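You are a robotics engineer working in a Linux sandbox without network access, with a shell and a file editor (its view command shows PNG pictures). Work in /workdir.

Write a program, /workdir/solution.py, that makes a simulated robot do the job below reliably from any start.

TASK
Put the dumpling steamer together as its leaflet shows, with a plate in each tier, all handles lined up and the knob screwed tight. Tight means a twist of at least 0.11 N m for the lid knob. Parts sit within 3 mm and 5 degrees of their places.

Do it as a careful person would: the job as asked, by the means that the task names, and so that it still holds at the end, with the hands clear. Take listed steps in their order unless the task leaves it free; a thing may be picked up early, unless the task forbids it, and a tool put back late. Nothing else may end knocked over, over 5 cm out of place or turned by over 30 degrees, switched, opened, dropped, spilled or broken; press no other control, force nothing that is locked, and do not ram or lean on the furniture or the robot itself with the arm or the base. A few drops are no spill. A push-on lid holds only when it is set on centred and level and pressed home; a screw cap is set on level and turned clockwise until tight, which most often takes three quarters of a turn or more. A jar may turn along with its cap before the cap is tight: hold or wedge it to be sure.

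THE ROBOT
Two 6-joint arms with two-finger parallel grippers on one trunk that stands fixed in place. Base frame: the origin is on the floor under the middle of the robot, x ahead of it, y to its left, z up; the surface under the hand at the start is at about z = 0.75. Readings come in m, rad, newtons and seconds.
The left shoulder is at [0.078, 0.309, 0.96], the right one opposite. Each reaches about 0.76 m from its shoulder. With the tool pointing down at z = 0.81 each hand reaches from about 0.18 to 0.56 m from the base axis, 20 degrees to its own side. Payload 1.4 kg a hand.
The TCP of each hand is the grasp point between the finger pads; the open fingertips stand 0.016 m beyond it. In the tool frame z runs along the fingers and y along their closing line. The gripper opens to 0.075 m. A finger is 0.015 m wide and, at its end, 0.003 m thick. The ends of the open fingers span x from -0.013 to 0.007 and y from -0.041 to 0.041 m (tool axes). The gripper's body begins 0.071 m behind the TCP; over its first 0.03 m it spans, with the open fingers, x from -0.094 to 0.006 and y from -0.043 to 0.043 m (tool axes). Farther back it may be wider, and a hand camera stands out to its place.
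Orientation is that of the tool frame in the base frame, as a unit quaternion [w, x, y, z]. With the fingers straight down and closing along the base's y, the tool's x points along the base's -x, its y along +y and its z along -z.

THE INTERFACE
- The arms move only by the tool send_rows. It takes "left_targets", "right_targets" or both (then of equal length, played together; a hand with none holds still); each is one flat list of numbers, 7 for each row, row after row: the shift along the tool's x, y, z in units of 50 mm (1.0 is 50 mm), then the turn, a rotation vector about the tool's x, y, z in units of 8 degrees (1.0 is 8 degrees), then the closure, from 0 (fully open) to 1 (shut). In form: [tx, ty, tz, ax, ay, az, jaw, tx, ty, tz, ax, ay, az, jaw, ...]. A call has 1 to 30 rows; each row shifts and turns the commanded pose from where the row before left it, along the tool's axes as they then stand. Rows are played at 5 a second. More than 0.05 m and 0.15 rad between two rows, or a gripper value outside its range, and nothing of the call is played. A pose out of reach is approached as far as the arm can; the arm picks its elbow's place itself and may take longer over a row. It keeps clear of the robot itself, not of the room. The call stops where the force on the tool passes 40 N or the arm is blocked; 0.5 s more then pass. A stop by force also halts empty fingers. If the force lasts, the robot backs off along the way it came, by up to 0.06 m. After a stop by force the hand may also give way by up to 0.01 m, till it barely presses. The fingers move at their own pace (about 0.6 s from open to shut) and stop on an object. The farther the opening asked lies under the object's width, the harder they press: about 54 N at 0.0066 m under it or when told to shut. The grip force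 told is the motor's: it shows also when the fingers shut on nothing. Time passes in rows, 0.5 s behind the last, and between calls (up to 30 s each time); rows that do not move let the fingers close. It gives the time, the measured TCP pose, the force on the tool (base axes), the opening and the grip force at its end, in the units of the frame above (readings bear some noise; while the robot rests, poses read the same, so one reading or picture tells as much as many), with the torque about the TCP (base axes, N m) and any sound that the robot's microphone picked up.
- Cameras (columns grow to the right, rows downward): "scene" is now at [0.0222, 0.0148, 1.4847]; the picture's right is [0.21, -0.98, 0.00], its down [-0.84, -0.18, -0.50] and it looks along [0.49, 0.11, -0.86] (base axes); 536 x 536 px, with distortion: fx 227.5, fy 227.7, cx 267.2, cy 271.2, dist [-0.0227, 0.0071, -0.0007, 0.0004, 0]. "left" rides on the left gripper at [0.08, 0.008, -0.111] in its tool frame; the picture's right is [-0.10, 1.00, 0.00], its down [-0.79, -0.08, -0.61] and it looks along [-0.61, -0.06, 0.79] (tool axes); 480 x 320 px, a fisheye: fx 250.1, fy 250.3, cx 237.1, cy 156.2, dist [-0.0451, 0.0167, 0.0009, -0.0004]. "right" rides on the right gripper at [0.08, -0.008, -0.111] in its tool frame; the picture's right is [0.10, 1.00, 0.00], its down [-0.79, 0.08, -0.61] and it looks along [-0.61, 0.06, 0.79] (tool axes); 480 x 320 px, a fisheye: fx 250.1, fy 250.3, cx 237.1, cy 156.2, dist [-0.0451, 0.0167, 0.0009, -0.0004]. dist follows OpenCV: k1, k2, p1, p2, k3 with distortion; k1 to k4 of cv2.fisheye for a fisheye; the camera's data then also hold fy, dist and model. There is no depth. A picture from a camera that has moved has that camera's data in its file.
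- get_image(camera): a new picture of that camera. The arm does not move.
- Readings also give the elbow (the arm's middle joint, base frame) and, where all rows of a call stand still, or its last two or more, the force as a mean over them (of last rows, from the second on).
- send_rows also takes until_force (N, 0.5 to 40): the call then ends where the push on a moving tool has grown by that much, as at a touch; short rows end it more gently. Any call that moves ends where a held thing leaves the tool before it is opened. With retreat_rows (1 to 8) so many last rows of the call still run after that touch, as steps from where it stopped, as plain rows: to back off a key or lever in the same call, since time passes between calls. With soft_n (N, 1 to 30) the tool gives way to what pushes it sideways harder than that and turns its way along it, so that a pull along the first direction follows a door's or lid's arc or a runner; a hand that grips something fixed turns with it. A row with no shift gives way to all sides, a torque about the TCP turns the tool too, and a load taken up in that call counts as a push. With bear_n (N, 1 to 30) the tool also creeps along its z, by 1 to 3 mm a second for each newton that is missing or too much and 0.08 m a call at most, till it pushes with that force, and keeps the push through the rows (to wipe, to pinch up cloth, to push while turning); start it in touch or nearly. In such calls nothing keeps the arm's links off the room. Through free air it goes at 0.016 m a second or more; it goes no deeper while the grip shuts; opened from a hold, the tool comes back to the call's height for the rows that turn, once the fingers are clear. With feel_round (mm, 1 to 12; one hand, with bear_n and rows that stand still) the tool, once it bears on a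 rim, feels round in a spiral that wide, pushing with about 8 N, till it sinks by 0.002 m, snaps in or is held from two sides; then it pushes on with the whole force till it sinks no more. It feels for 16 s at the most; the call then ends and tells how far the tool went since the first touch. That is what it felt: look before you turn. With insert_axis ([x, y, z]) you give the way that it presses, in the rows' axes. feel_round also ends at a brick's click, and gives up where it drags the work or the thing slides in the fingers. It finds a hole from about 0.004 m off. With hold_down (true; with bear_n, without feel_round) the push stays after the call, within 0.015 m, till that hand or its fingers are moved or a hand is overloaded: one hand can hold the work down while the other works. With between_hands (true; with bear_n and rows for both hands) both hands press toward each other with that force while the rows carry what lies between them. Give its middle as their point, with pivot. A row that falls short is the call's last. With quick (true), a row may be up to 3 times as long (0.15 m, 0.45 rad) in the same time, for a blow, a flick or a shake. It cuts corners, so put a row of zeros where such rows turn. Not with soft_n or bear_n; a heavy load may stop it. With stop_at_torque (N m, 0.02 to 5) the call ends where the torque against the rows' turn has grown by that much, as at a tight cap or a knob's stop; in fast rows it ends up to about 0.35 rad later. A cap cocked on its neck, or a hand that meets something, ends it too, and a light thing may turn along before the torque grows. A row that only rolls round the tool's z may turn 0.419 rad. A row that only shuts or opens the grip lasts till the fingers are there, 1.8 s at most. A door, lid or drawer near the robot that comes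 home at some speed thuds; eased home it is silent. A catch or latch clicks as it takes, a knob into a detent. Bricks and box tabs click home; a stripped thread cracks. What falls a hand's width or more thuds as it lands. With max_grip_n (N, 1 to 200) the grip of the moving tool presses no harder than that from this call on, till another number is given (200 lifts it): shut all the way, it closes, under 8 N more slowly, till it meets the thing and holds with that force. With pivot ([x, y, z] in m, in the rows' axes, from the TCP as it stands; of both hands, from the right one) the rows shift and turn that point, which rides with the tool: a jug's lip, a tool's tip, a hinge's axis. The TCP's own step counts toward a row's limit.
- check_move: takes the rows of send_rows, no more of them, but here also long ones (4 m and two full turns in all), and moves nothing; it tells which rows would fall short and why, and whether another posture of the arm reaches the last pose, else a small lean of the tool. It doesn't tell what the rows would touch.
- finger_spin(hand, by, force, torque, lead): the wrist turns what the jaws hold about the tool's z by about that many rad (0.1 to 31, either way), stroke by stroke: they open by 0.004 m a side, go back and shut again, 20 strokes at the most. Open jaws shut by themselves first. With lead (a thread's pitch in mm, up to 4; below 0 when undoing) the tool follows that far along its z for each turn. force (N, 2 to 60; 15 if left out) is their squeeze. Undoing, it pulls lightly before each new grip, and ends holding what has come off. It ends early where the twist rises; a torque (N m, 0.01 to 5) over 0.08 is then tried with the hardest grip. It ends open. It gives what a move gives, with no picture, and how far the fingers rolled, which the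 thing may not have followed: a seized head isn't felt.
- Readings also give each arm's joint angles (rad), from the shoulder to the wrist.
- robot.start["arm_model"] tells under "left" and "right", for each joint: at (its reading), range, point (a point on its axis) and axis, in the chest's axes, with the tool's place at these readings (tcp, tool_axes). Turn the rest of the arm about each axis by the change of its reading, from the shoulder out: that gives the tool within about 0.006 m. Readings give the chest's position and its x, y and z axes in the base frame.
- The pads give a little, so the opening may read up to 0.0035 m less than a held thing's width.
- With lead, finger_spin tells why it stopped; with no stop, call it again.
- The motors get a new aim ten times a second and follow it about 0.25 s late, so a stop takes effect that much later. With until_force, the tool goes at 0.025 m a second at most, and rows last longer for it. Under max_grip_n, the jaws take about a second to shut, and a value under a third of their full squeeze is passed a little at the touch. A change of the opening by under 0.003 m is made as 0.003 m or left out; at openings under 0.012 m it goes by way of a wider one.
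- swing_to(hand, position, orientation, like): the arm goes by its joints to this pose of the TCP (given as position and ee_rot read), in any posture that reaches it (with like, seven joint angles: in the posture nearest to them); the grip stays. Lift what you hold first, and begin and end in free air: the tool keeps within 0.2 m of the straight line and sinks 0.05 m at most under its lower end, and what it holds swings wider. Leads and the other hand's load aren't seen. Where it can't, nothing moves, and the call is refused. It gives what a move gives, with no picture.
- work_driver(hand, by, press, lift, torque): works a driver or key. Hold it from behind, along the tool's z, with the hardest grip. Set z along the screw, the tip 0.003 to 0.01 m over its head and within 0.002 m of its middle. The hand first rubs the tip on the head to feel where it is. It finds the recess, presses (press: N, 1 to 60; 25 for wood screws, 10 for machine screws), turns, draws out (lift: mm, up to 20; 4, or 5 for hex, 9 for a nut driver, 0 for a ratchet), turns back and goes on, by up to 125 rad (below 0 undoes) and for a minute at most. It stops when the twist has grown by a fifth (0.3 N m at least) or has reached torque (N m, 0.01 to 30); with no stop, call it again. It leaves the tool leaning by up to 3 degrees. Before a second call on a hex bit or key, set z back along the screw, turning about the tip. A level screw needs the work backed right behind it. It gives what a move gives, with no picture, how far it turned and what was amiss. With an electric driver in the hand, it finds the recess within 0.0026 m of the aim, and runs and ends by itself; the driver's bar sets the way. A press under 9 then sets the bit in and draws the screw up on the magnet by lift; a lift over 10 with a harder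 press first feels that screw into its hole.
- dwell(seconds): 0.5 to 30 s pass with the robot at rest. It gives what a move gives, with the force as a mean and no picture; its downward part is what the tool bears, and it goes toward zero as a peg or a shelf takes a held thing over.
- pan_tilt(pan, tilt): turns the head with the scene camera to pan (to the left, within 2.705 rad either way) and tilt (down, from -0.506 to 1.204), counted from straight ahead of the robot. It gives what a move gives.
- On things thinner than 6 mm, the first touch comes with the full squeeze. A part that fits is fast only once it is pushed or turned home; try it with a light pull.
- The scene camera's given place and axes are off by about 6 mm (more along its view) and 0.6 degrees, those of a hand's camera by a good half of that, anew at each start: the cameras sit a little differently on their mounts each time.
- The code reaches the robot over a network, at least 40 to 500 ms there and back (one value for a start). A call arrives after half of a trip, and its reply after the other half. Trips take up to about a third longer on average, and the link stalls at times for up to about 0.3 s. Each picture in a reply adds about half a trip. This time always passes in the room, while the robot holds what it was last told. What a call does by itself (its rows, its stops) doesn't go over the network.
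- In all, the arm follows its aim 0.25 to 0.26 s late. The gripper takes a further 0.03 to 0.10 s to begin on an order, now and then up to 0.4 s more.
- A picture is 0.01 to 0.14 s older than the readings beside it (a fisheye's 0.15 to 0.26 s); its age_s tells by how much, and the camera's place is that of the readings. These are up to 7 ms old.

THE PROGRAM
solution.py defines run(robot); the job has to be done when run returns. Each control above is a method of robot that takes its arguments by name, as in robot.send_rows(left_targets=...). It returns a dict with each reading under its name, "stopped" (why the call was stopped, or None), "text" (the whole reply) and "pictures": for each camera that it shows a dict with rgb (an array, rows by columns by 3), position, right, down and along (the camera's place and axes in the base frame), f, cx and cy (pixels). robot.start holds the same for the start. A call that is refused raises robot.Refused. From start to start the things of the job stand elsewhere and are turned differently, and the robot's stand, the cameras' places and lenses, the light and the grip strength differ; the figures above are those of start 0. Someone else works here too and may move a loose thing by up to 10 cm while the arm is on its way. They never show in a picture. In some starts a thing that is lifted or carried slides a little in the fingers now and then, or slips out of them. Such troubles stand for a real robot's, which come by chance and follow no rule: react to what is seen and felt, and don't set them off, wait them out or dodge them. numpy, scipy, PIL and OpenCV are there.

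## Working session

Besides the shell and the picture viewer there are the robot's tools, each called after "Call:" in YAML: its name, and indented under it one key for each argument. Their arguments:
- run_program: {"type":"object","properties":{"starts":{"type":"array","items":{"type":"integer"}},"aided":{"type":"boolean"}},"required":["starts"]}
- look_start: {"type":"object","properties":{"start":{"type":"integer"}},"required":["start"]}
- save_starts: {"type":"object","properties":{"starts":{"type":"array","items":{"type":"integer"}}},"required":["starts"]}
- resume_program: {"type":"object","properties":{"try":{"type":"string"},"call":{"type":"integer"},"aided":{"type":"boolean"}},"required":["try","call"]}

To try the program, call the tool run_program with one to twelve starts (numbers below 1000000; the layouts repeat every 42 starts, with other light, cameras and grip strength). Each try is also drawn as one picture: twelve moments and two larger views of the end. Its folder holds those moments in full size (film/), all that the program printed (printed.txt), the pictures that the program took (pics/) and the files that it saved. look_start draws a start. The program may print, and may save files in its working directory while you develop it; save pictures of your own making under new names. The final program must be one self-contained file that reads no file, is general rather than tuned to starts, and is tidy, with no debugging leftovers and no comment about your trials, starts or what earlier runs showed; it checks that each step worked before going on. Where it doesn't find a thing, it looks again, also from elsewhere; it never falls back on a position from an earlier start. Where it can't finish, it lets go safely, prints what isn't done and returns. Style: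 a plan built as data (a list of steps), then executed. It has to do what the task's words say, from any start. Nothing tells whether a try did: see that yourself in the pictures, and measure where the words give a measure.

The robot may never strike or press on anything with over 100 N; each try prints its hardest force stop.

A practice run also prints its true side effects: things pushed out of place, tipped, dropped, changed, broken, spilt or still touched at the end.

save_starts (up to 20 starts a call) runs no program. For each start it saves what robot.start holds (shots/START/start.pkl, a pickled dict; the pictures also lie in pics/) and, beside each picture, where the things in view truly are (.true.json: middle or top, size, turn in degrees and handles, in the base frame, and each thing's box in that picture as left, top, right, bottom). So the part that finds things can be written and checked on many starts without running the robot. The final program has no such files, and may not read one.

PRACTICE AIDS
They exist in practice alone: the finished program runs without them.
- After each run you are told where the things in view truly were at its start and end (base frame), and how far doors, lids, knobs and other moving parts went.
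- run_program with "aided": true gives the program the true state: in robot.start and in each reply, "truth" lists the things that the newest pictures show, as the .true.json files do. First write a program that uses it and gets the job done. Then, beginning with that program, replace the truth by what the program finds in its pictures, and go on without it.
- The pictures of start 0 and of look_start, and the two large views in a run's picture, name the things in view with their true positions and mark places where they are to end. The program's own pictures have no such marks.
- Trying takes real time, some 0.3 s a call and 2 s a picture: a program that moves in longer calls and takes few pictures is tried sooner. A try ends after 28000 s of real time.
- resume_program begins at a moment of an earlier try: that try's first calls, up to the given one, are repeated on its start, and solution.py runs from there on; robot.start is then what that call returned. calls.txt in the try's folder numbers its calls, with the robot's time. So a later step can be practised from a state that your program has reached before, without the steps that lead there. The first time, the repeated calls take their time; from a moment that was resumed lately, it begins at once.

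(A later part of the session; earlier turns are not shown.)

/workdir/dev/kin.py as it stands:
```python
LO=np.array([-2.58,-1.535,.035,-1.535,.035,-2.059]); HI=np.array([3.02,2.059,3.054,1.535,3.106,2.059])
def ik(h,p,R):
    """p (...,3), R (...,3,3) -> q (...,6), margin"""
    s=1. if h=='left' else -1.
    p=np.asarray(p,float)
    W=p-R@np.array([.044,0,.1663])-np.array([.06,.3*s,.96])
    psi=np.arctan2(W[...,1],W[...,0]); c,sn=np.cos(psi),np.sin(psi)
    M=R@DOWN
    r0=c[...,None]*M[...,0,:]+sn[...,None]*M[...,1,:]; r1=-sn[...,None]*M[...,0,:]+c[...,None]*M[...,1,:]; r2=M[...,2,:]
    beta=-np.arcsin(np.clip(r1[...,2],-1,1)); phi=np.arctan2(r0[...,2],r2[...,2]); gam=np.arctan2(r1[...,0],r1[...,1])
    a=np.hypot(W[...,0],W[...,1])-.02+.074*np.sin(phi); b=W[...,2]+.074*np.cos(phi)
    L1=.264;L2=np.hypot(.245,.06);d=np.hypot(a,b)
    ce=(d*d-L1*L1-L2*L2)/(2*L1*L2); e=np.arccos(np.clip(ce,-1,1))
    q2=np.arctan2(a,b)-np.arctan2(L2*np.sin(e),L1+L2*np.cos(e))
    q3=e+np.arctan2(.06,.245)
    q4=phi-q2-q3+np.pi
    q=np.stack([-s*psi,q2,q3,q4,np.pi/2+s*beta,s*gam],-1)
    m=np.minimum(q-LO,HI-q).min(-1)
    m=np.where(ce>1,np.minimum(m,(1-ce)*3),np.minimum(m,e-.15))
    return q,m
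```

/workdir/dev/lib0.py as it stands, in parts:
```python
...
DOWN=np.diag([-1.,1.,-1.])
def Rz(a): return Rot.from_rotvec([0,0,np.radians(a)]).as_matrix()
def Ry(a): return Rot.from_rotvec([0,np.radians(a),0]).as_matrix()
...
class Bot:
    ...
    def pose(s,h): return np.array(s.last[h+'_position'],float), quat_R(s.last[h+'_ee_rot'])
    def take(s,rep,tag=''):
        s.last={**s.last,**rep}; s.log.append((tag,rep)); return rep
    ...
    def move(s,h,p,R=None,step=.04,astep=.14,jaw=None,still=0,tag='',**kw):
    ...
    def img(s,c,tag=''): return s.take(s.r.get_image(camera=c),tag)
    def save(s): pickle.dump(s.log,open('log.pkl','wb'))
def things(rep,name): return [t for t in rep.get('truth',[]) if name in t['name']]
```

View /tmp/a.png

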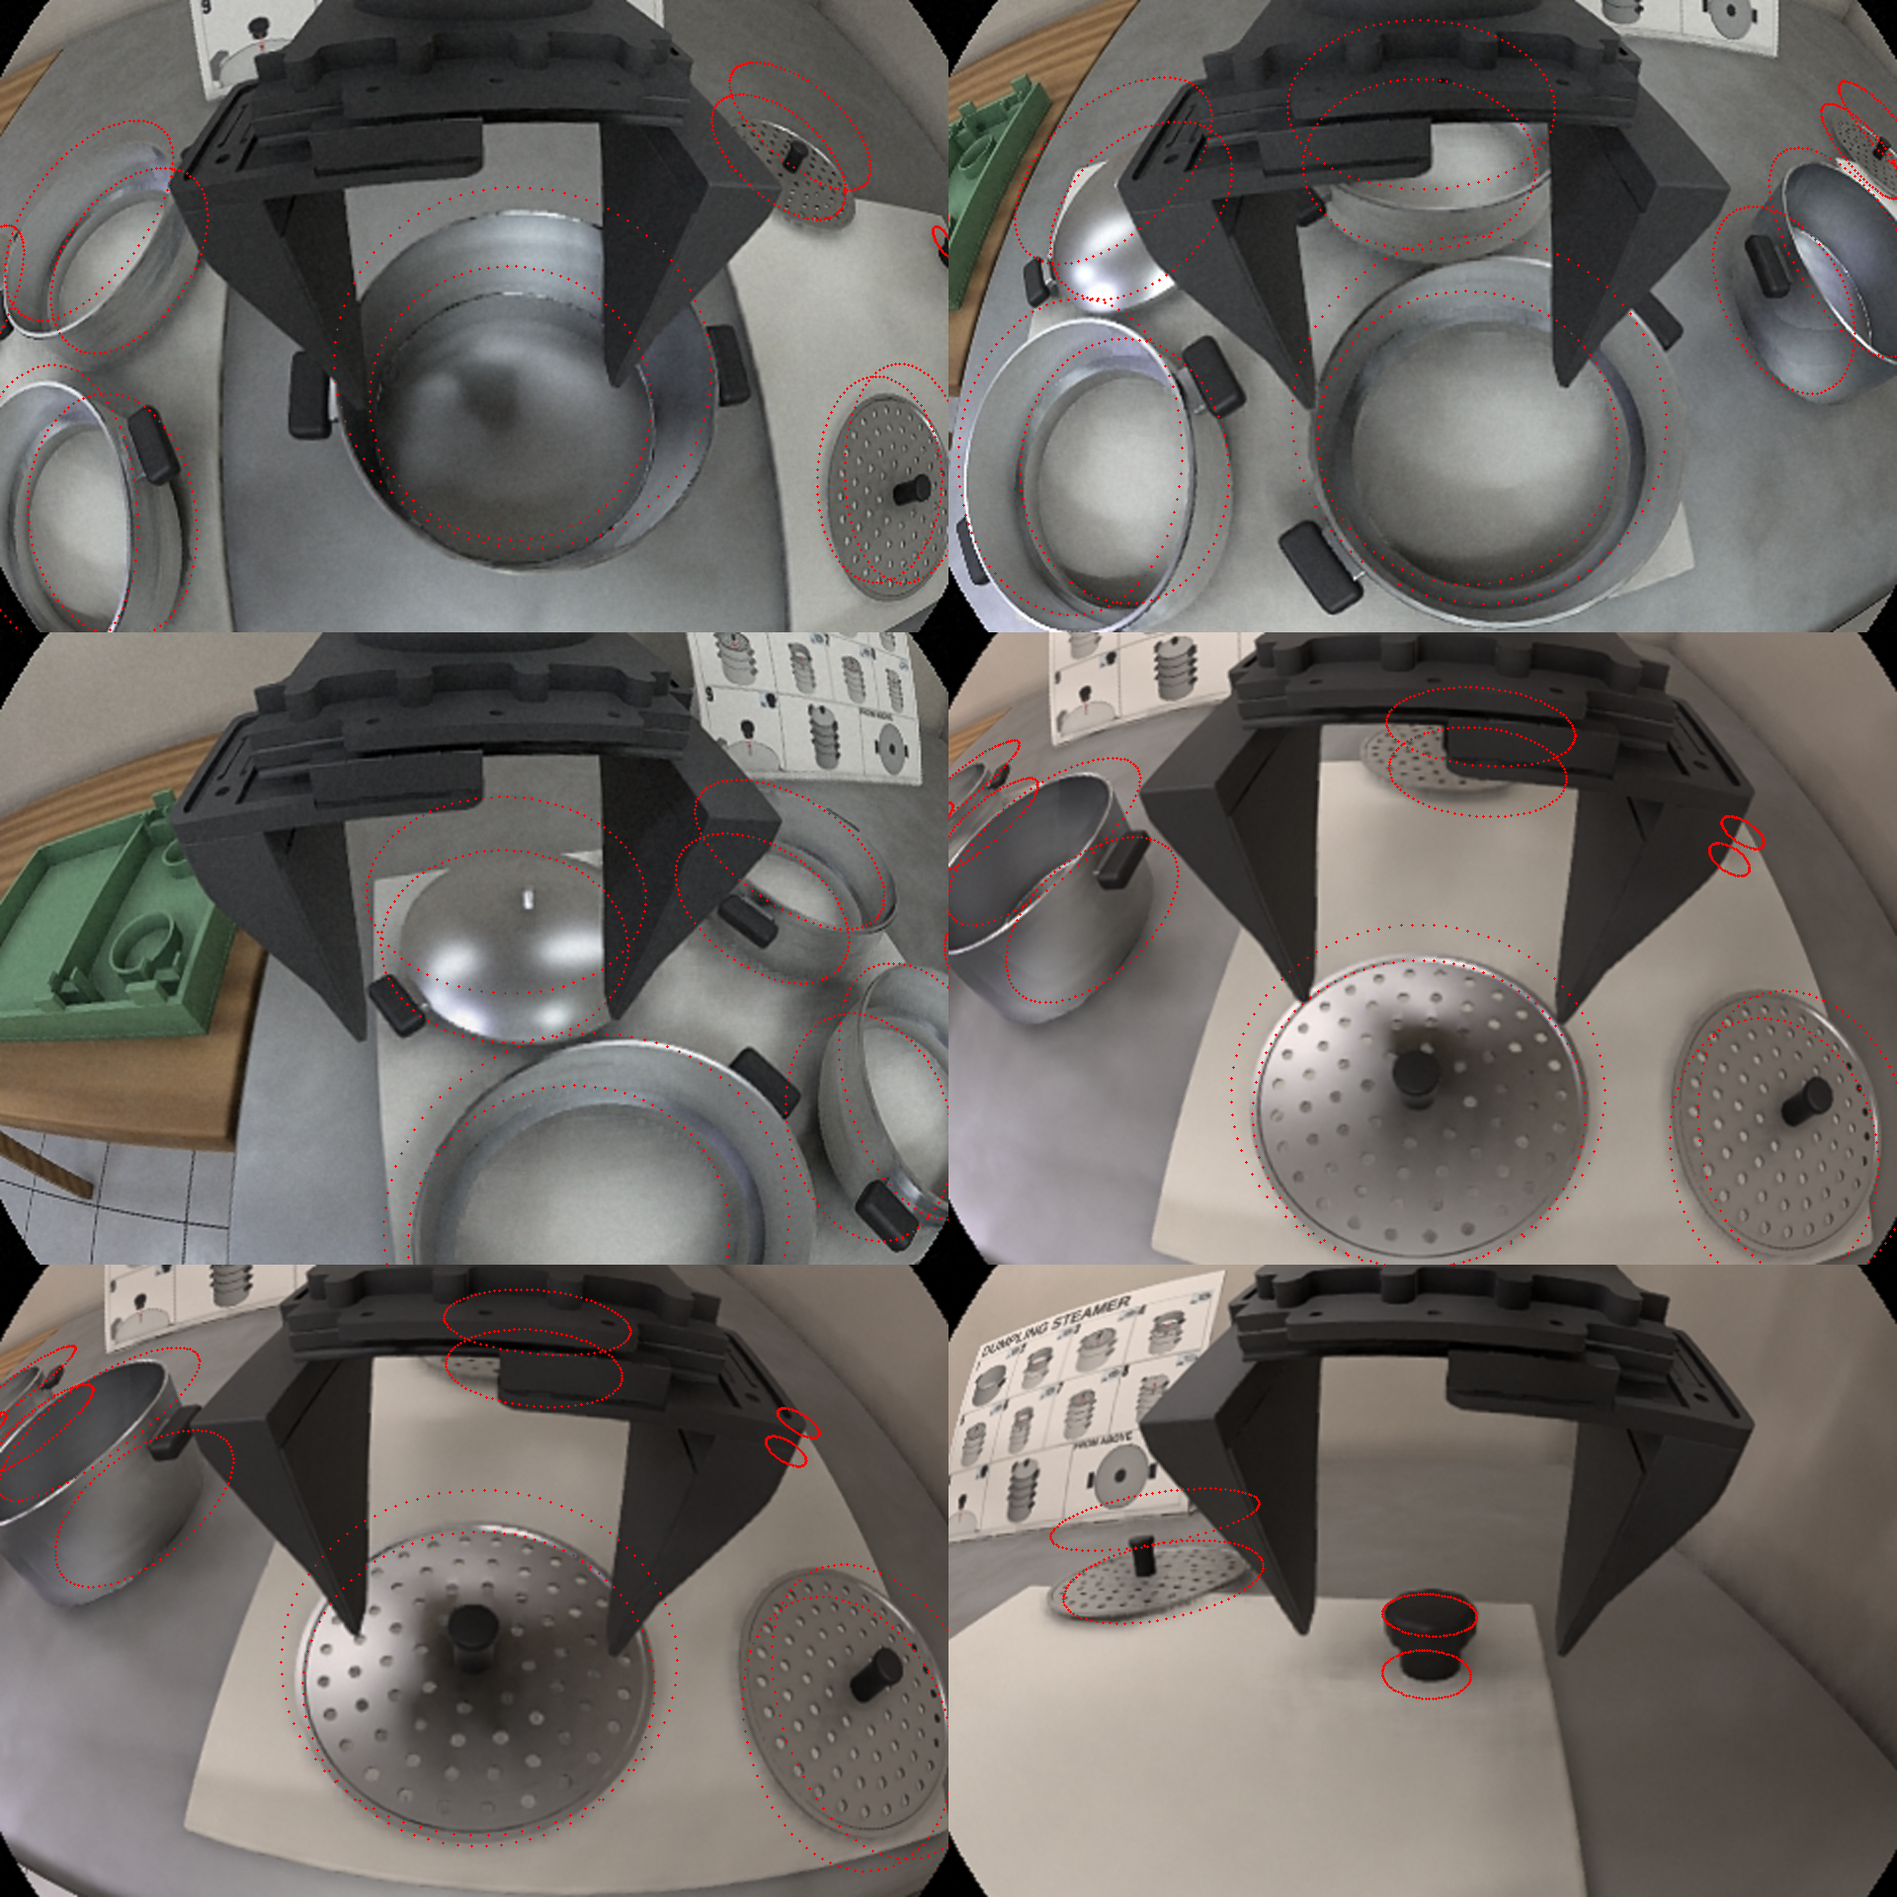

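View /tmp/b.png

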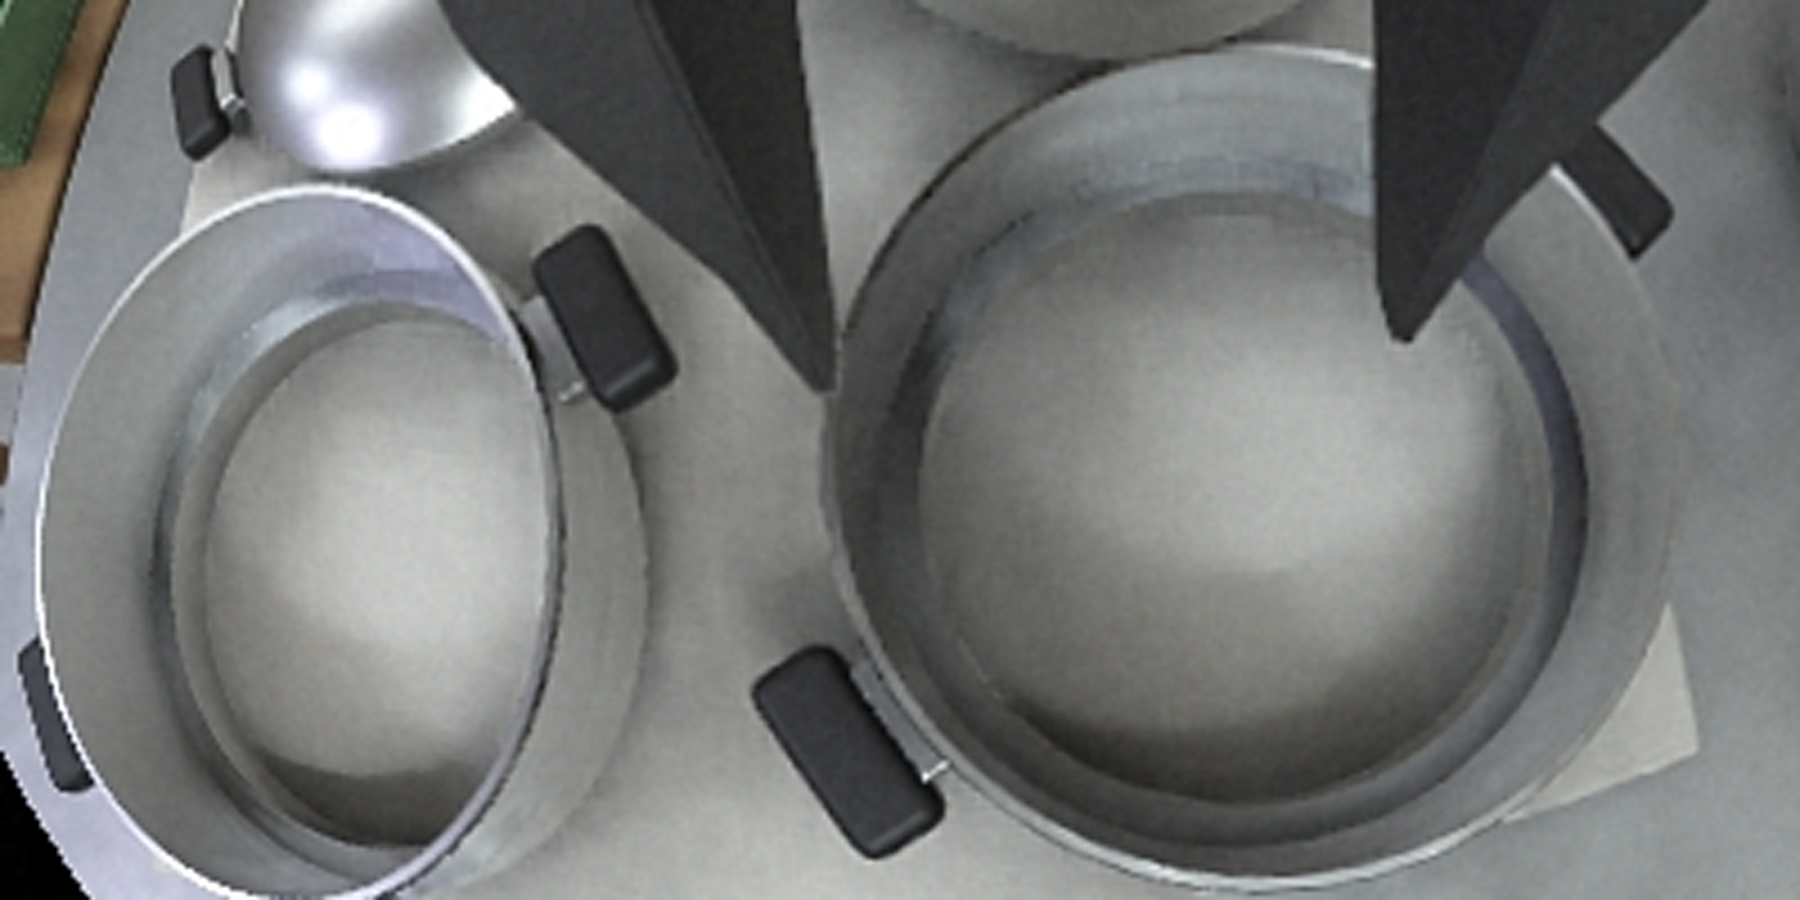

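```bash
cd /workdir; cat > dev/lib1.py <<'EOF'
class Bot2(Bot):
    def go(s,h,p,R=None,tol=None,**kw):
        if R is None: R=s.cmd[h][1]
        q,m=ik(h,np.array(p,float),R)
        if m<0: print('UNREACHABLE',h,p,q,m)
        for k in range(4):
            s.cmd[h]=s.pose(h)
            rep=s.move(h,p,R,**kw)
            if tol is None or rep['stopped'] or np.linalg.norm(s.pose(h)[0]-p)<tol: break
        return rep
    def grip(s,h,jaw,**kw):
        s.jaw[h]=jaw
        rep=s.take(s.r.send_rows(**{h+'_targets':[0]*6+[jaw]},**kw),'grip')
        print('grip',h,rep[h+'_gripper_width'],rep[h+'_grip_force'],rep['stopped'],extra(rep))
        return rep
    def near(s,name,p):
        T=things(s.last,name)
        return min(T,key=lambda t:np.linalg.norm(np.array(t['centre'])[:2]-p[:2])) if T else None
def extra(r): return [l for l in r['text'].split('\n') if not l.startswith(('left_','right_','chest','head','time','left joints','right joints'))]
def tool(yaw,tilt): return Rz(yaw)@Ry(-tilt)@DOWN
EOF
cat > dev/e2.py <<'EOF'
def run(robot):
    b=Bot2(robot)
    try:
        # small-move response
        b.go('left',[.36,.36,.93],tool(0,10),tag='a')
        for d in ([.001,0,0],)*4+([-.001,0,0],)*6+([0,.001,0],)*4+([0,-.001,0],)*6+([0,0,.001],)*4+([0,0,-.001],)*6:
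            p0=b.pose('left')[0]; b.cmd['left']=b.pose('left'); b.move('left',p0+d,tag='step'); print('    moved',d,(b.pose('left')[0]-p0)*1e3)
        c=np.array([.346,.393,0]); yaw=0
        g=c+Rz(yaw)@[0,.071,0]
        b.go('left',g+[0,0,.86],tool(yaw,15),jaw=.55,tag='pre'); b.img('left','pre')
        b.go('left',g+[0,0,.802],tool(yaw,15),tol=.002,tag='down'); b.img('left','down')
        b.grip('left',1); b.img('left','gripped'); print(b.near('tier',c))
        b.go('left',g+[0,0,.9],tag='lift'); b.img('left','lifted'); print(b.near('tier',c))
        b.go('left',[.36,.2,.98],tag='show'); b.img('left','show'); print(b.near('tier',[.36,.13]))
        b.go('right',[.33,-.1,.95],tool(0,10),tag='obs')
        b.go('right',[.34,.0,.95],tool(70,50),tag='obs'); b.img('right','side')
        b.go('right',[.34,.02,.91],tool(70,55),tag='obs'); b.img('right','side')
        b.go('right',[.34,.02,.89],tool(70,70),tag='obs'); b.img('right','side')
        b.go('right',[.36,.0,.90],tool(70,40),tag='obs')
        # over the pot
        pot=np.array([.407,.154,0])
        R=tool(-32,15)
        b.go('left',pot+Rz(-32)@[0,.071,0]+[0,0,.89],R,tol=.002,tag='over'); b.img('left','over')
        for k in range(3):
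            t=b.near('tier',pot); print(t)
            d=pot-t['centre']; d[2]=0
            R=Rz(-91-t['yaw'])@b.pose('left')[1]
            b.go('left',b.pose('left')[0]+d,R,tol=.001,tag='fix'); b.img('left','over')
        b.img('right','side'); print(b.near('tier',pot))
        for k in range(14):
            b.cmd['left']=b.pose('left'); b.move('left',b.pose('left')[0]-[0,0,.003],tag='sink'); print(b.near('tier',pot))
        b.img('left','sunk');b.img('right','side')
        b.grip('left',.7); b.img('left','rel');b.img('right','side'); print(b.near('tier',pot), b.near('pot',pot))
        b.go('left',b.pose('left')[0]+[0,0,.06],tag='up'); b.img('left','up')
        # lid
        b.go('right',[.33,-.1,.95],tool(0,10),tag='obs')
        lid=np.array([.504,.593,0]); R=tool(30,20)
        b.go('left',[.42,.4,.92],tool(0,15),tag='via',jaw=.6)
        b.go('left',lid+[0,0,.85],R,tol=.002,tag='pre'); b.img('left','pre')
        b.go('left',lid+[0,0,.825],R,tol=.002,tag='pre'); b.img('left','pre')
        b.go('left',lid+[0,0,.808],R,tol=.001,tag='down'); b.img('left','down')
        b.grip('left',1); b.img('left','gripped'); print(b.near('lid',lid))
        b.go('left',lid+[0,0,.9],R,tag='lift'); b.img('left','lifted'); print(b.near('lid',lid))
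        b.go('left',[.38,.16,1.0],tool(-10,20),tag='show'); b.img('left','show'); print(b.near('lid',lid))
        b.go('right',[.34,.0,.95],tool(70,50),tag='obs'); b.img('right','side')
        b.go('right',[.34,.03,.92],tool(70,70),tag='obs'); b.img('right','side')
        b.go('right',[.33,-.1,.95],tool(0,10),tag='obs')
        b.go('left',pot+[0,0,.935],tool(-2,20),tol=.002,tag='over'); b.img('left','over')
        for k in range(3):
            t=b.near('steamer lid',pot); print(t)
            d=pot-t['centre']; d[2]=0
            b.go('left',b.pose('left')[0]+d,tol=.001,tag='fix'); b.img('left','over')
        for k in range(12):
            b.cmd['left']=b.pose('left'); b.move('left',b.pose('left')[0]-[0,0,.003],tag='sink'); print(b.near('steamer lid',pot))
        b.grip('left',.6); b.img('left','rel'); print(b.near('steamer lid',pot))
        b.go('left',b.pose('left')[0]+[0,0,.05],tag='up'); b.img('left','up')
    finally:
        b.save()
EOF
cat dev/lib0.py dev/kin.py dev/lib1.py dev/e2.py > solution.py
```

```text
(no output)
```

Call:
run_program:
  starts: [0]
  aided: true

```text
start 0: the program ran to its end; ended at 128 s after 144 calls; force stops 0; side effects: none; picture: runs/004_start0/film.png
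truly, at the start (base frame, m): steamer pot middle [0.407, 0.154, 0.785], turned -91.0 degrees; steamer tier middle [0.346, 0.393, 0.784], turned -59.0 degrees; perforated plate middle [0.316, -0.077, 0.77], turned 172.0 degrees; steamer tier middle [0.516, 0.403, 0.784], turned -59.0 degrees; perforated plate middle [0.575, -0.093, 0.768], turned 76.0 degrees; steamer tier middle [0.334, 0.582, 0.784], turned -59.0 degrees; perforated plate middle [0.296, -0.248, 0.77], turned -2.0 degrees; steamer lid middle [0.504, 0.593, 0.78], turned -59.0 degrees; lid knob middle [0.486, -0.266, 0.77], turned 155.0 degrees; plate board middle [0.389, -0.143, 0.754], turned -94.0 degrees; tier board middle [0.425, 0.493, 0.754], turned -87.0 degrees
truly, at the end (base frame, m): steamer pot middle [0.407, 0.154, 0.785], turned -91.0 degrees; steamer tier middle [0.407, 0.155, 0.836], turned -92.0 degrees; perforated plate middle [0.316, -0.077, 0.77], turned 172.0 degrees; steamer tier middle [0.516, 0.403, 0.784], turned -59.0 degrees; perforated plate middle [0.575, -0.093, 0.768], turned 76.0 degrees; steamer tier middle [0.334, 0.582, 0.784], turned -59.0 degrees; perforated plate middle [0.296, -0.248, 0.77], turned -2.0 degrees; steamer lid middle [0.407, 0.154, 0.874], turned -92.0 degrees; lid knob middle [0.486, -0.266, 0.77], turned 155.0 degrees; plate board middle [0.389, -0.143, 0.754], turned -94.0 degrees; tier board middle [0.425, 0.493, 0.754], turned -87.0 degrees; steamer leaflet middle [0.81, 0.182, 0.883], turned -84.0 degrees
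: [0.882, 0.93]}
sink left t 118.3 cmd [0.4099 0.16   0.9274] err mm [ 0.1 -0.3  0.7] rot [0. 0. 0.] F [-0.7, 0.2, -0.3] w 0.0044 stop None []
{'name': 'steamer lid', 'centre': [0.408, 0.155, 0.903], 'size': [0.188, 0.144, 0.044], 'yaw': -90.0, 'tilt': 1, 'foot_top_z': [0.879, 0.928]}
sink left t 119.4 cmd [0.41   0.1597 0.9251] err mm [-0.2 -0.6  0.2] rot [-0.  -0.1  0. ] F [0.0, 0.0, 0.7] w 0.0044 stop None []
{'name': 'steamer lid', 'centre': [0.409, 0.154, 0.901], 'size': [0.188, 0.144, 0.044], 'yaw': -90.0, 'tilt': 1, 'foot_top_z': [0.876, 0.925]}
sink left t 120.4 cmd [0.4098 0.1591 0.9223] err mm [ 0.   0.2 -0.4] rot [ 0.   0.1 -0. ] F [0.1, 0.2, -0.7] w 0.0044 stop None []
{'name': 'steamer lid', 'centre': [0.408, 0.155, 0.897], 'size': [0.188, 0.144, 0.044], 'yaw': -90.0, 'tilt': 1, 'foot_top_z': [0.873, 0.921]}
sink left t 121.3 cmd [0.4098 0.1593 0.9189] err mm [ 0.2 -0.7 -0.3] rot [0. 0. 0.] F [1.0, -0.6, 0.3] w 0.0044 stop None []
{'name': 'steamer lid', 'centre': [0.409, 0.154, 0.894], 'size': [0.188, 0.144, 0.044], 'yaw': -90.0, 'tilt': 1, 'foot_top_z': [0.869, 0.918]}
sink left t 122.2 cmd [0.41   0.1586 0.9156] err mm [-0.2  1.1 -0.1] rot [-0.  -0.1  0.1] F [1.9, -0.5, 0.6] w 0.0044 stop None []
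{'name': 'steamer lid', 'centre': [0.408, 0.155, 0.891], 'size': [0.188, 0.144, 0.044], 'yaw': -90.0, 'tilt': 1, 'foot_top_z': [0.866, 0.915]}
sink left t 123.1 cmd [0.4098 0.1597 0.9125] err mm [ 0.  -0.2 -0.6] rot [ 0.   0.1 -0.1] F [-0.2, -0.3, 0.9] w 0.0044 stop None []
{'name': 'steamer lid', 'centre': [0.408, 0.155, 0.887], 'size': [0.188, 0.144, 0.044], 'yaw': -90.0, 'tilt': 1, 'foot_top_z': [0.863, 0.912]}
sink left t 123.9 cmd [0.4098 0.1595 0.9089] err mm [-0.1 -0.3  1.2] rot [-0.  -0.1  0. ] F [3.1, -2.5, 1.1] w 0.0044 stop None []
{'name': 'steamer lid', 'centre': [0.408, 0.155, 0.885], 'size': [0.188, 0.144, 0.044], 'yaw': -90.0, 'tilt': 1, 'foot_top_z': [0.861, 0.909]}
sink left t 124.8 cmd [0.4097 0.1592 0.9071] err mm [ 0.4  0.8 -0.8] rot [ 0.   0.1 -0. ] F [2.0, -1.7, 0.8] w 0.0044 stop None []
{'name': 'steamer lid', 'centre': [0.409, 0.155, 0.882], 'size': [0.188, 0.144, 0.044], 'yaw': -90.0, 'tilt': 1, 'foot_top_z': [0.857, 0.906]}
grip left 0.0304 0.0 None []
{'name': 'steamer lid', 'centre': [0.407, 0.154, 0.874], 'size': [0.188, 0.144, 0.044], 'yaw': -92.0, 'tilt': 0, 'foot_top_z': [0.852, 0.896]}
up left t 127.2 cmd [0.4102 0.1595 0.9566] err mm [ 1.3 -1.6 -0.8] rot [-0.2 -0.2 -0.2] F [-0.3, 0.8, -2.7] w 0.0304 stop None []
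```

```bash
cd /workdir; ls runs; cat $(ls -d runs/* | tail -1)/printed.txt | cut -c1-220 | sed "s/'size': \[[^]]*\], //g; s/ stop None \[\]//"| grep -v '^step'
```

```text
003_start0
004_start0
a left t 1.4 cmd [0.36 0.36 0.93] err mm [-1.8  0.4  4. ] rot [ 0.6 -0.1  0.2] F [-5.7, 0.5, -1.1] w 0.0749
    moved [0.001, 0, 0] [ 0.2  0.  -2.3]
    moved [0.001, 0, 0] [ 1.1  0.  -0.8]
    moved [0.001, 0, 0] [ 1.8  0.5 -0.1]
    moved [0.001, 0, 0] [ 0.7  0.1 -0.2]
    moved [-0.001, 0, 0] [-0.1  0.2  0. ]
    moved [-0.001, 0, 0] [-0.2  0.  -0.1]
    moved [-0.001, 0, 0] [-0.5  0.  -0.2]
    moved [-0.001, 0, 0] [-1.3 -0.3 -0.4]
    moved [-0.001, 0, 0] [-1.2 -0.6  0.1]
    moved [-0.001, 0, 0] [-1.2  0.8 -0.4]
    moved [0, 0.001, 0] [ 0.   0.2 -0.7]
    moved [0, 0.001, 0] [0.  0.3 0.1]
    moved [0, 0.001, 0] [-0.3  0.8 -0.1]
    moved [0, 0.001, 0] [-0.1  2.2  0.2]
    moved [0, -0.001, 0] [ 0.  -0.4  0.2]
    moved [0, -0.001, 0] [ 0.2 -1.1 -0.1]
    moved [0, -0.001, 0] [ 0.  -0.2  0. ]
    moved [0, -0.001, 0] [ 0.  -1.6  0.1]
    moved [0, -0.001, 0] [ 0.1 -0.5  0. ]
    moved [0, -0.001, 0] [ 0.8 -2.   0. ]
    moved [0, 0, 0.001] [-0.3 -0.5  0.9]
    moved [0, 0, 0.001] [0.  0.1 0. ]
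    moved [0, 0, 0.001] [-0.5 -0.1  0.1]
    moved [0, 0, 0.001] [-1.3 -0.1  1.3]
    moved [0, 0, -0.001] [0. 0. 0.]
    moved [0, 0, -0.001] [0.3 0.  0. ]
    moved [0, 0, -0.001] [ 0.5 -0.2 -0.3]
    moved [0, 0, -0.001] [ 1.   0.4 -0.1]
    moved [0, 0, -0.001] [-0.3  0.1 -0.5]
    moved [0, 0, -0.001] [-0.5 -0.4 -1.9]
pre left t 29.5 cmd [0.346 0.464 0.86 ] err mm [ 0.8  1.5 -1.1] rot [-0.3 -0.1  0.2] F [-0.8, -1.5, 1.7] w 0.0333
down left t 30.9 cmd [0.346 0.464 0.802] err mm [1.3 2.4 2.1] rot [ 0.  -0.2 -0.2] F [0.6, -0.5, 1.7] w 0.0333
down left t 31.7 cmd [0.346 0.464 0.802] err mm [-0.5 -1.  -1.2] rot [-0.1  0.1 -0.2] F [0.2, 2.5, 2.4] w 0.0333
grip left 0.0031 53.7 None []
{'name': 'steamer tier', 'centre': [0.349, 0.398, 0.784], 'yaw': -57.0, 'tilt': 0, 'foot_top_z': [0.758, 0.81]}
lift left t 34.6 cmd [0.346 0.464 0.9  ] err mm [-3.3 -3.6 -4.9] rot [-0.2  0.9  0.1] F [-5.2, -1.9, -4.8] w 0.0031
{'name': 'steamer tier', 'centre': [0.345, 0.397, 0.878], 'yaw': -56.0, 'tilt': 1, 'foot_top_z': [0.85, 0.906]}
show left t 37.0 cmd [0.36 0.2  0.98] err mm [ 0.   1.2 -1.2] rot [0.9 0.2 0. ] F [-7.0, 3.6, -5.9] w 0.0031
{'name': 'steamer tier', 'centre': [0.364, 0.128, 0.964], 'yaw': -56.0, 'tilt': 1, 'foot_top_z': [0.936, 0.991]}
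obs right t 38.5 cmd [ 0.33 -0.1   0.95] err mm [-2.2 -2.   0.3] rot [0.3 0.2 0.1] F [-4.8, -4.6, -3.6] w 0.0749
obs right t 41.3 cmd [0.34 0.   0.95] err mm [2.1 1.7 0.5] rot [-0.3 -0.2 -0.5] F [0.6, 2.2, 1.9] w 0.0749
obs right t 42.7 cmd [0.34 0.02 0.91] err mm [ 1.9 -1.8 -1.1] rot [-0.3 -0.5  0. ] F [1.7, 0.0, 3.5] w 0.0749
obs right t 44.0 cmd [0.34 0.02 0.89] err mm [-0.9  2.5  1.6] rot [ 0.2 -0.2 -0.1] F [1.6, 1.5, 2.6] w 0.0749
obs right t 45.7 cmd [0.36 0.   0.9 ] err mm [-1.3 -2.8 -1.9] rot [ 0.6  0.9 -0. ] F [-5.3, -4.9, -1.8] w 0.0749
over left t 47.2 cmd [0.4446 0.2142 0.89  ] err mm [-0.5243  1.6886  1.3   ] rot [ 0.2 -0.   0.1] F [-10.5, -0.2, -2.4] w 0.0031
over left t 48.1 cmd [0.4446 0.2142 0.89  ] err mm [ 0.8757 -0.0114  1.    ] rot [ 0.2 -0.1 -0.2] F [-1.3, 0.1, -1.5] w 0.0031
{'name': 'steamer tier', 'centre': [0.412, 0.151, 0.874], 'yaw': -88.0, 'tilt': 1, 'foot_top_z': [0.847, 0.902]}
fix left t 49.4 cmd [0.4405 0.2172 0.891 ] err mm [ 1.1 -2.4 -4.3] rot [-0.2  0.3  0.3] F [-7.0, 1.5, -3.7] w 0.0031
fix left t 50.4 cmd [0.4405 0.2172 0.891 ] err mm [0.8 0.5 1.2] rot [ 0.  -0.4 -0. ] F [0.1, -0.9, -1.8] w 0.0031
fix left t 51.3 cmd [0.4405 0.2172 0.891 ] err mm [0.1 0.  0.9] rot [-0.3 -0.2  0.1] F [-0.2, -0.5, -1.4] w 0.0031
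{'name': 'steamer tier', 'centre': [0.404, 0.155, 0.875], 'yaw': -92.0, 'tilt': 1, 'foot_top_z': [0.847, 0.903]}
fix left t 52.5 cmd [0.4436 0.2162 0.8919] err mm [-2.2  0.3 -0.2] rot [-0.1 -0.2 -0.4] F [-1.9, 0.0, -1.7] w 0.0031
fix left t 53.4 cmd [0.4436 0.2162 0.8919] err mm [-0.2 -0.4  1.3] rot [-0.1  0.1 -0.2] F [-3.9, -0.8, -1.6] w 0.0031
fix left t 54.2 cmd [0.4436 0.2162 0.8919] err mm [0.8 0.3 1.3] rot [-0.  -0.1 -0. ] F [2.4, -0.5, 0.1] w 0.0031
fix left t 55.1 cmd [0.4436 0.2162 0.8919] err mm [ 0.7  0.3 -0.3] rot [0.  0.2 0.2] F [5.0, -1.6, -0.5] w 0.0031
{'name': 'steamer tier', 'centre': [0.409, 0.153, 0.875], 'yaw': -90.0, 'tilt': 1, 'foot_top_z': [0.848, 0.902]}
fix left t 56.3 cmd [0.4423 0.2175 0.8916] err mm [ 0.3 -0.4 -1.9] rot [0.1 0.2 0.5] F [3.3, -0.9, -0.9] w 0.0031
fix left t 57.1 cmd [0.4423 0.2175 0.8916] err mm [ 0.4 -0.1 -1.7] rot [-0.   0.2 -0.1] F [1.6, -1.2, -1.8] w 0.0031
fix left t 58.2 cmd [0.4423 0.2175 0.8916] err mm [0.3 1.  1.2] rot [ 0.  -0.3 -0.1] F [9.2, -2.9, -0.5] w 0.0031
fix left t 59.1 cmd [0.4423 0.2175 0.8916] err mm [-1.2 -0.1 -0.1] rot [ 0.1 -0.1 -0.2] F [2.4, -0.7, -1.2] w 0.0031
{'name': 'steamer tier', 'centre': [0.405, 0.156, 0.875], 'yaw': -91.0, 'tilt': 1, 'foot_top_z': [0.847, 0.902]}
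sink left t 60.7 cmd [0.4411 0.2174 0.8885] err mm [-0.2 -0.9  1.4] rot [ 0.   0.1 -0.1] F [-8.8, 2.3, -3.2] w 0.0031
{'name': 'steamer tier', 'centre': [0.405, 0.156, 0.873], 'yaw': -91.0, 'tilt': 1, 'foot_top_z': [0.845, 0.901]}
sink left t 61.6 cmd [0.4409 0.2165 0.8869] err mm [1.4 0.7 3. ] rot [ 0.  -0.2  0.2] F [1.5, -0.3, -0.3] w 0.0031
{'name': 'steamer tier', 'centre': [0.406, 0.156, 0.873], 'yaw': -91.0, 'tilt': 1, 'foot_top_z': [0.845, 0.901]}
sink left t 62.5 cmd [0.4423 0.2172 0.8869] err mm [-1.  -0.4 -1.2] rot [-0.   0.2 -0.1] F [-1.5, 0.9, -0.4] w 0.0031
{'name': 'steamer tier', 'centre': [0.405, 0.156, 0.869], 'yaw': -91.0, 'tilt': 1, 'foot_top_z': [0.841, 0.897]}
sink left t 63.4 cmd [0.4413 0.2168 0.8827] err mm [0.2 0.1 0.8] rot [-0.  -0.1  0. ] F [-0.5, 0.0, 0.2] w 0.0031
{'name': 'steamer tier', 'centre': [0.405, 0.156, 0.867], 'yaw': -91.0, 'tilt': 1, 'foot_top_z': [0.839, 0.894]}
sink left t 64.2 cmd [0.4415 0.2169 0.8805] err mm [0.4 0.4 0.6] rot [-0.  -0.1  0. ] F [0.1, 0.3, 0.2] w 0.0031
{'name': 'steamer tier', 'centre': [0.406, 0.156, 0.864], 'yaw': -91.0, 'tilt': 1, 'foot_top_z': [0.836, 0.892]}
sink left t 65.1 cmd [0.4419 0.2173 0.8781] err mm [-0.3 -0.2 -0.1] rot [ 0.   0.1 -0. ] F [-0.4, 0.3, 0.9] w 0.0031
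{'name': 'steamer tier', 'centre': [0.405, 0.156, 0.861], 'yaw': -91.0, 'tilt': 1, 'foot_top_z': [0.833, 0.889]}
sink left t 66.0 cmd [0.4416 0.2171 0.875 ] err mm [-0.8  0.1 -0.7] rot [0. 0. 0.] F [-0.1, -0.4, -0.3] w 0.0031
{'name': 'steamer tier', 'centre': [0.405, 0.156, 0.857], 'yaw': -91.0, 'tilt': 1, 'foot_top_z': [0.83, 0.885]}
sink left t 66.9 cmd [0.4408 0.2172 0.8713] err mm [ 1.  -0.4  0.1] rot [0. 0. 0.] F [0.4, 0.4, -0.8] w 0.0031
{'name': 'steamer tier', 'centre': [0.406, 0.156, 0.854], 'yaw': -91.0, 'tilt': 1, 'foot_top_z': [0.827, 0.882]}
sink left t 67.8 cmd [0.4418 0.2168 0.8684] err mm [-0.9  0.2  0.6] rot [ 0.1 -0.1  0. ] F [0.3, 0.5, 0.3] w 0.0031
{'name': 'steamer tier', 'centre': [0.405, 0.156, 0.852], 'yaw': -91.0, 'tilt': 1, 'foot_top_z': [0.825, 0.88]}
sink left t 68.7 cmd [0.4409 0.217  0.866 ] err mm [ 0.4  0.1 -0.1] rot [0. 0. 0.] F [1.5, 0.5, -0.5] w 0.0031
{'name': 'steamer tier', 'centre': [0.405, 0.156, 0.849], 'yaw': -91.0, 'tilt': 1, 'foot_top_z': [0.821, 0.877]}
sink left t 69.6 cmd [0.4413 0.2171 0.8629] err mm [-0.1 -0.8 -1.1] rot [-0.   0.2 -0.1] F [-8.9, 2.3, -1.3] w 0.0031
{'name': 'steamer tier', 'centre': [0.405, 0.156, 0.845], 'yaw': -91.0, 'tilt': 1, 'foot_top_z': [0.818, 0.873]}
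sink left t 70.5 cmd [0.4412 0.2163 0.8588] err mm [1.1 0.5 1. ] rot [ 0.  -0.2  0.1] F [-1.1, 0.8, 0.5] w 0.0031
{'name': 'steamer tier', 'centre': [0.406, 0.155, 0.843], 'yaw': -91.0, 'tilt': 1, 'foot_top_z': [0.815, 0.871]}
sink left t 71.3 cmd [0.4423 0.2168 0.8568] err mm [0.2 0.  0.5] rot [-0.1  0.  -0. ] F [0.1, 0.2, -0.2] w 0.0031
{'name': 'steamer tier', 'centre': [0.407, 0.155, 0.841], 'yaw': -91.0, 'tilt': 1, 'foot_top_z': [0.813, 0.868]}
sink left t 72.2 cmd [0.4425 0.2168 0.8543] err mm [ 0.3 -0.5 -0.5] rot [0. 0. 0.] F [3.8, -0.3, 0.4] w 0.0031
{'name': 'steamer tier', 'centre': [0.407, 0.155, 0.837], 'yaw': -91.0, 'tilt': 1, 'foot_top_z': [0.809, 0.865]}
grip left 0.0221 0.1 None []
{'name': 'steamer tier', 'centre': [0.407, 0.155, 0.836], 'yaw': -91.0, 'tilt': 0, 'foot_top_z': [0.81, 0.862]} {'name': 'steamer pot', 'centre': [0.407, 0.154, 0.785], 'size': [0.188, 0.14
up left t 75.4 cmd [0.4427 0.2161 0.9137] err mm [ 0.4 -0.1 -3.5] rot [-0.1 -0.2 -0.1] F [10.3, -2.6, -0.1] w 0.0221
obs right t 78.4 cmd [ 0.33 -0.1   0.95] err mm [-0.9  1.4  0. ] rot [-0.3 -0.2  0.6] F [-4.4, -2.0, -1.0] w 0.0749
via left t 80.1 cmd [0.42 0.4  0.92] err mm [-6.  -1.9  0.8] rot [-0.4 -0.2  0.1] F [-5.6, -2.4, -3.8] w 0.0299
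pre left t 82.0 cmd [0.504 0.593 0.85 ] err mm [ 5.1 -0.4  6.6] rot [-0.3 -0.5 -0.3] F [-11.4, -7.2, -0.5] w 0.0299
pre left t 82.9 cmd [0.504 0.593 0.85 ] err mm [ 0.3  0.  -4.7] rot [-0.1  0.4 -0.1] F [-9.1, -7.5, -1.1] w 0.0299
pre left t 83.8 cmd [0.504 0.593 0.85 ] err mm [-0.5  1.1 -3.1] rot [-0.2  0.3  0.2] F [2.8, 2.2, -0.1] w 0.0299
pre left t 84.7 cmd [0.504 0.593 0.85 ] err mm [-1.2  0.5 -1.1] rot [0.  0.2 0.2] F [-5.4, -4.1, -1.6] w 0.0299
pre left t 85.8 cmd [0.504 0.593 0.825] err mm [ 2.2  0.1 10.5] rot [ 0.7 -0.8 -0. ] F [3.3, 1.1, 2.8] w 0.0299
pre left t 86.7 cmd [0.504 0.593 0.825] err mm [-1.2 -0.2 -3.4] rot [-0.1  0.4  0.1] F [-12.5, -8.0, -0.6] w 0.0299
pre left t 87.6 cmd [0.504 0.593 0.825] err mm [-0.1  0.8 -4. ] rot [0.1 0.1 0.2] F [-1.5, -1.3, -0.2] w 0.0299
pre left t 88.5 cmd [0.504 0.593 0.825] err mm [ 0.4 -0.7 -1.7] rot [-0.   0.1 -0.1] F [11.7, 7.3, -0.7] w 0.0299
down left t 89.7 cmd [0.504 0.593 0.808] err mm [1.2 2.6 7.8] rot [ 0.4 -0.5  0.2] F [-5.7, -3.5, 0.7] w 0.0299
down left t 90.6 cmd [0.504 0.593 0.808] err mm [-0.9 -1.5 -2.4] rot [-0.5  0.1 -0.2] F [-1.5, -2.2, 0.6] w 0.0299
down left t 91.5 cmd [0.504 0.593 0.808] err mm [-0.5 -1.3 -1.8] rot [-0.3  0.  -0.2] F [0.8, 0.3, -0.3] w 0.0299
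down left t 92.4 cmd [0.504 0.593 0.808] err mm [-0.8  1.4  0. ] rot [0.1 0.1 0.3] F [8.3, 5.5, -1.1] w 0.0299
grip left 0.0044 54.6 None []
{'name': 'steamer lid', 'centre': [0.501, 0.598, 0.78], 'yaw': -58.0, 'tilt': 0, 'foot_top_z': [0.758, 0.802]}
lift left t 95.3 cmd [0.504 0.593 0.9  ] err mm [ -3.8  -1.8 -13.8] rot [-0.8  1.4  0.2] F [-8.0, -5.4, -3.6] w 0.0044
{'name': 'steamer lid', 'centre': [0.497, 0.596, 0.858], 'yaw': -58.0, 'tilt': 2, 'foot_top_z': [0.834, 0.882]}
show left t 98.7 cmd [0.38 0.16 1.  ] err mm [-2.2  1.1 -1.4] rot [ 1.1 -0.6 -0.3] F [-6.0, 3.6, -6.0] w 0.0044
{'name': 'steamer lid', 'centre': [0.376, 0.157, 0.973], 'yaw': -99.0, 'tilt': 1, 'foot_top_z': [0.949, 0.997]}
obs right t 101.6 cmd [0.34 0.   0.95] err mm [2.2 1.1 3.1] rot [-0.2  0.1 -0.5] F [-3.7, -1.3, 2.3] w 0.0749
obs right t 103.2 cmd [0.34 0.03 0.92] err mm [ 0.2  1.2 -1.1] rot [ 0.1 -0.4  0.1] F [0.1, 1.0, 3.9] w 0.0749
obs right t 106.5 cmd [ 0.33 -0.1   0.95] err mm [-2.6 -0.4 -2. ] rot [0.2 0.4 0.6] F [-7.6, -4.5, -2.9] w 0.0749
over left t 107.6 cmd [0.407 0.154 0.935] err mm [0.  0.1 1.8] rot [ 0.2 -0.  -0.3] F [3.6, -3.8, 0.4] w 0.0044
{'name': 'steamer lid', 'centre': [0.405, 0.148, 0.911], 'yaw': -91.0, 'tilt': 1, 'foot_top_z': [0.888, 0.935]}
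fix left t 108.7 cmd [0.409  0.1601 0.9368] err mm [-0.2  0.4 -1.6] rot [0.4 0.2 0.3] F [-3.9, 1.3, -1.9] w 0.0044
fix left t 109.6 cmd [0.409  0.1601 0.9368] err mm [ 0.4  0.1 -1.7] rot [ 0.1 -0.   0.4] F [6.3, -5.1, -0.1] w 0.0044
fix left t 110.5 cmd [0.409  0.1601 0.9368] err mm [ 0.1 -0.6 -1.9] rot [ 0.   0.1 -0.1] F [1.8, -1.1, -1.5] w 0.0044
fix left t 111.4 cmd [0.409  0.1601 0.9368] err mm [-0.4 -0.2 -1.2] rot [ 0.   0.1 -0.1] F [-0.2, -0.7, -2.5] w 0.0044
{'name': 'steamer lid', 'centre': [0.407, 0.154, 0.91], 'yaw': -90.0, 'tilt': 1, 'foot_top_z': [0.887, 0.934]}
fix left t 112.5 cmd [0.4086 0.1599 0.9356] err mm [ 0.1 -0.1  0.1] rot [ 0.   0.1 -0.1] F [-0.7, -0.2, -2.7] w 0.0044
{'name': 'steamer lid', 'centre': [0.407, 0.154, 0.911], 'yaw': -90.0, 'tilt': 1, 'foot_top_z': [0.887, 0.934]}
fix left t 113.7 cmd [0.4087 0.1598 0.9357] err mm [0. 0. 0.] rot [ 0.   0.1 -0.1] F [-0.5, -0.5, -2.9] w 0.0044
sink left t 114.8 cmd [0.4087 0.1598 0.9327] err mm [ 1.1 -0.7  3.1] rot [-0.1 -0.2  0.1] F [0.7, -1.2, -0.1] w 0.0044
{'name': 'steamer lid', 'centre': [0.408, 0.154, 0.911], 'yaw': -90.0, 'tilt': 1, 'foot_top_z': [0.887, 0.935]}
sink left t 115.7 cmd [0.4098 0.1591 0.9328] err mm [-0.5  0.9  1. ] rot [0. 0. 0.] F [-3.3, 0.6, -0.9] w 0.0044
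{'name': 'steamer lid', 'centre': [0.407, 0.154, 0.909], 'yaw': -90.0, 'tilt': 1, 'foot_top_z': [0.885, 0.933]}
sink left t 116.6 cmd [0.4093 0.16   0.9308] err mm [ 0.2 -0.5  1.3] rot [ 0.  -0.1 -0.1] F [0.6, 0.4, -0.5] w 0.0044
{'name': 'steamer lid', 'centre': [0.408, 0.155, 0.907], 'yaw': -90.0, 'tilt': 1, 'foot_top_z': [0.883, 0.931]}
sink left t 117.5 cmd [0.4095 0.1595 0.9291] err mm [0.4 0.5 1.3] rot [-0.1 -0.1 -0. ] F [0.2, 0.0, 0.0] w 0.0044
{'name': 'steamer lid', 'centre': [0.408, 0.155, 0.906], 'yaw': -90.0, 'tilt': 1, 'foot_top_z': [0.882, 0.93]}
sink left t 118.3 cmd [0.4099 0.16   0.9274] err mm [ 0.1 -0.3  0.7] rot [0. 0. 0.] F [-0.7, 0.2, -0.3] w 0.0044
{'name': 'steamer lid', 'centre': [0.408, 0.155, 0.903], 'yaw': -90.0, 'tilt': 1, 'foot_top_z': [0.879, 0.928]}
sink left t 119.4 cmd [0.41   0.1597 0.9251] err mm [-0.2 -0.6  0.2] rot [-0.  -0.1  0. ] F [0.0, 0.0, 0.7] w 0.0044
{'name': 'steamer lid', 'centre': [0.409, 0.154, 0.901], 'yaw': -90.0, 'tilt': 1, 'foot_top_z': [0.876, 0.925]}
sink left t 120.4 cmd [0.4098 0.1591 0.9223] err mm [ 0.   0.2 -0.4] rot [ 0.   0.1 -0. ] F [0.1, 0.2, -0.7] w 0.0044
{'name': 'steamer lid', 'centre': [0.408, 0.155, 0.897], 'yaw': -90.0, 'tilt': 1, 'foot_top_z': [0.873, 0.921]}
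sink left t 121.3 cmd [0.4098 0.1593 0.9189] err mm [ 0.2 -0.7 -0.3] rot [0. 0. 0.] F [1.0, -0.6, 0.3] w 0.0044
{'name': 'steamer lid', 'centre': [0.409, 0.154, 0.894], 'yaw': -90.0, 'tilt': 1, 'foot_top_z': [0.869, 0.918]}
sink left t 122.2 cmd [0.41   0.1586 0.9156] err mm [-0.2  1.1 -0.1] rot [-0.  -0.1  0.1] F [1.9, -0.5, 0.6] w 0.0044
{'name': 'steamer lid', 'centre': [0.408, 0.155, 0.891], 'yaw': -90.0, 'tilt': 1, 'foot_top_z': [0.866, 0.915]}
sink left t 123.1 cmd [0.4098 0.1597 0.9125] err mm [ 0.  -0.2 -0.6] rot [ 0.   0.1 -0.1] F [-0.2, -0.3, 0.9] w 0.0044
{'name': 'steamer lid', 'centre': [0.408, 0.155, 0.887], 'yaw': -90.0, 'tilt': 1, 'foot_top_z': [0.863, 0.912]}
sink left t 123.9 cmd [0.4098 0.1595 0.9089] err mm [-0.1 -0.3  1.2] rot [-0.  -0.1  0. ] F [3.1, -2.5, 1.1] w 0.0044
{'name': 'steamer lid', 'centre': [0.408, 0.155, 0.885], 'yaw': -90.0, 'tilt': 1, 'foot_top_z': [0.861, 0.909]}
sink left t 124.8 cmd [0.4097 0.1592 0.9071] err mm [ 0.4  0.8 -0.8] rot [ 0.   0.1 -0. ] F [2.0, -1.7, 0.8] w 0.0044
{'name': 'steamer lid', 'centre': [0.409, 0.155, 0.882], 'yaw': -90.0, 'tilt': 1, 'foot_top_z': [0.857, 0.906]}
grip left 0.0304 0.0 None []
{'name': 'steamer lid', 'centre': [0.407, 0.154, 0.874], 'yaw': -92.0, 'tilt': 0, 'foot_top_z': [0.852, 0.896]}
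up left t 127.2 cmd [0.4102 0.1595 0.9566] err mm [ 1.3 -1.6 -0.8] rot [-0.2 -0.2 -0.2] F [-0.3, 0.8, -2.7] w 0.0304
```

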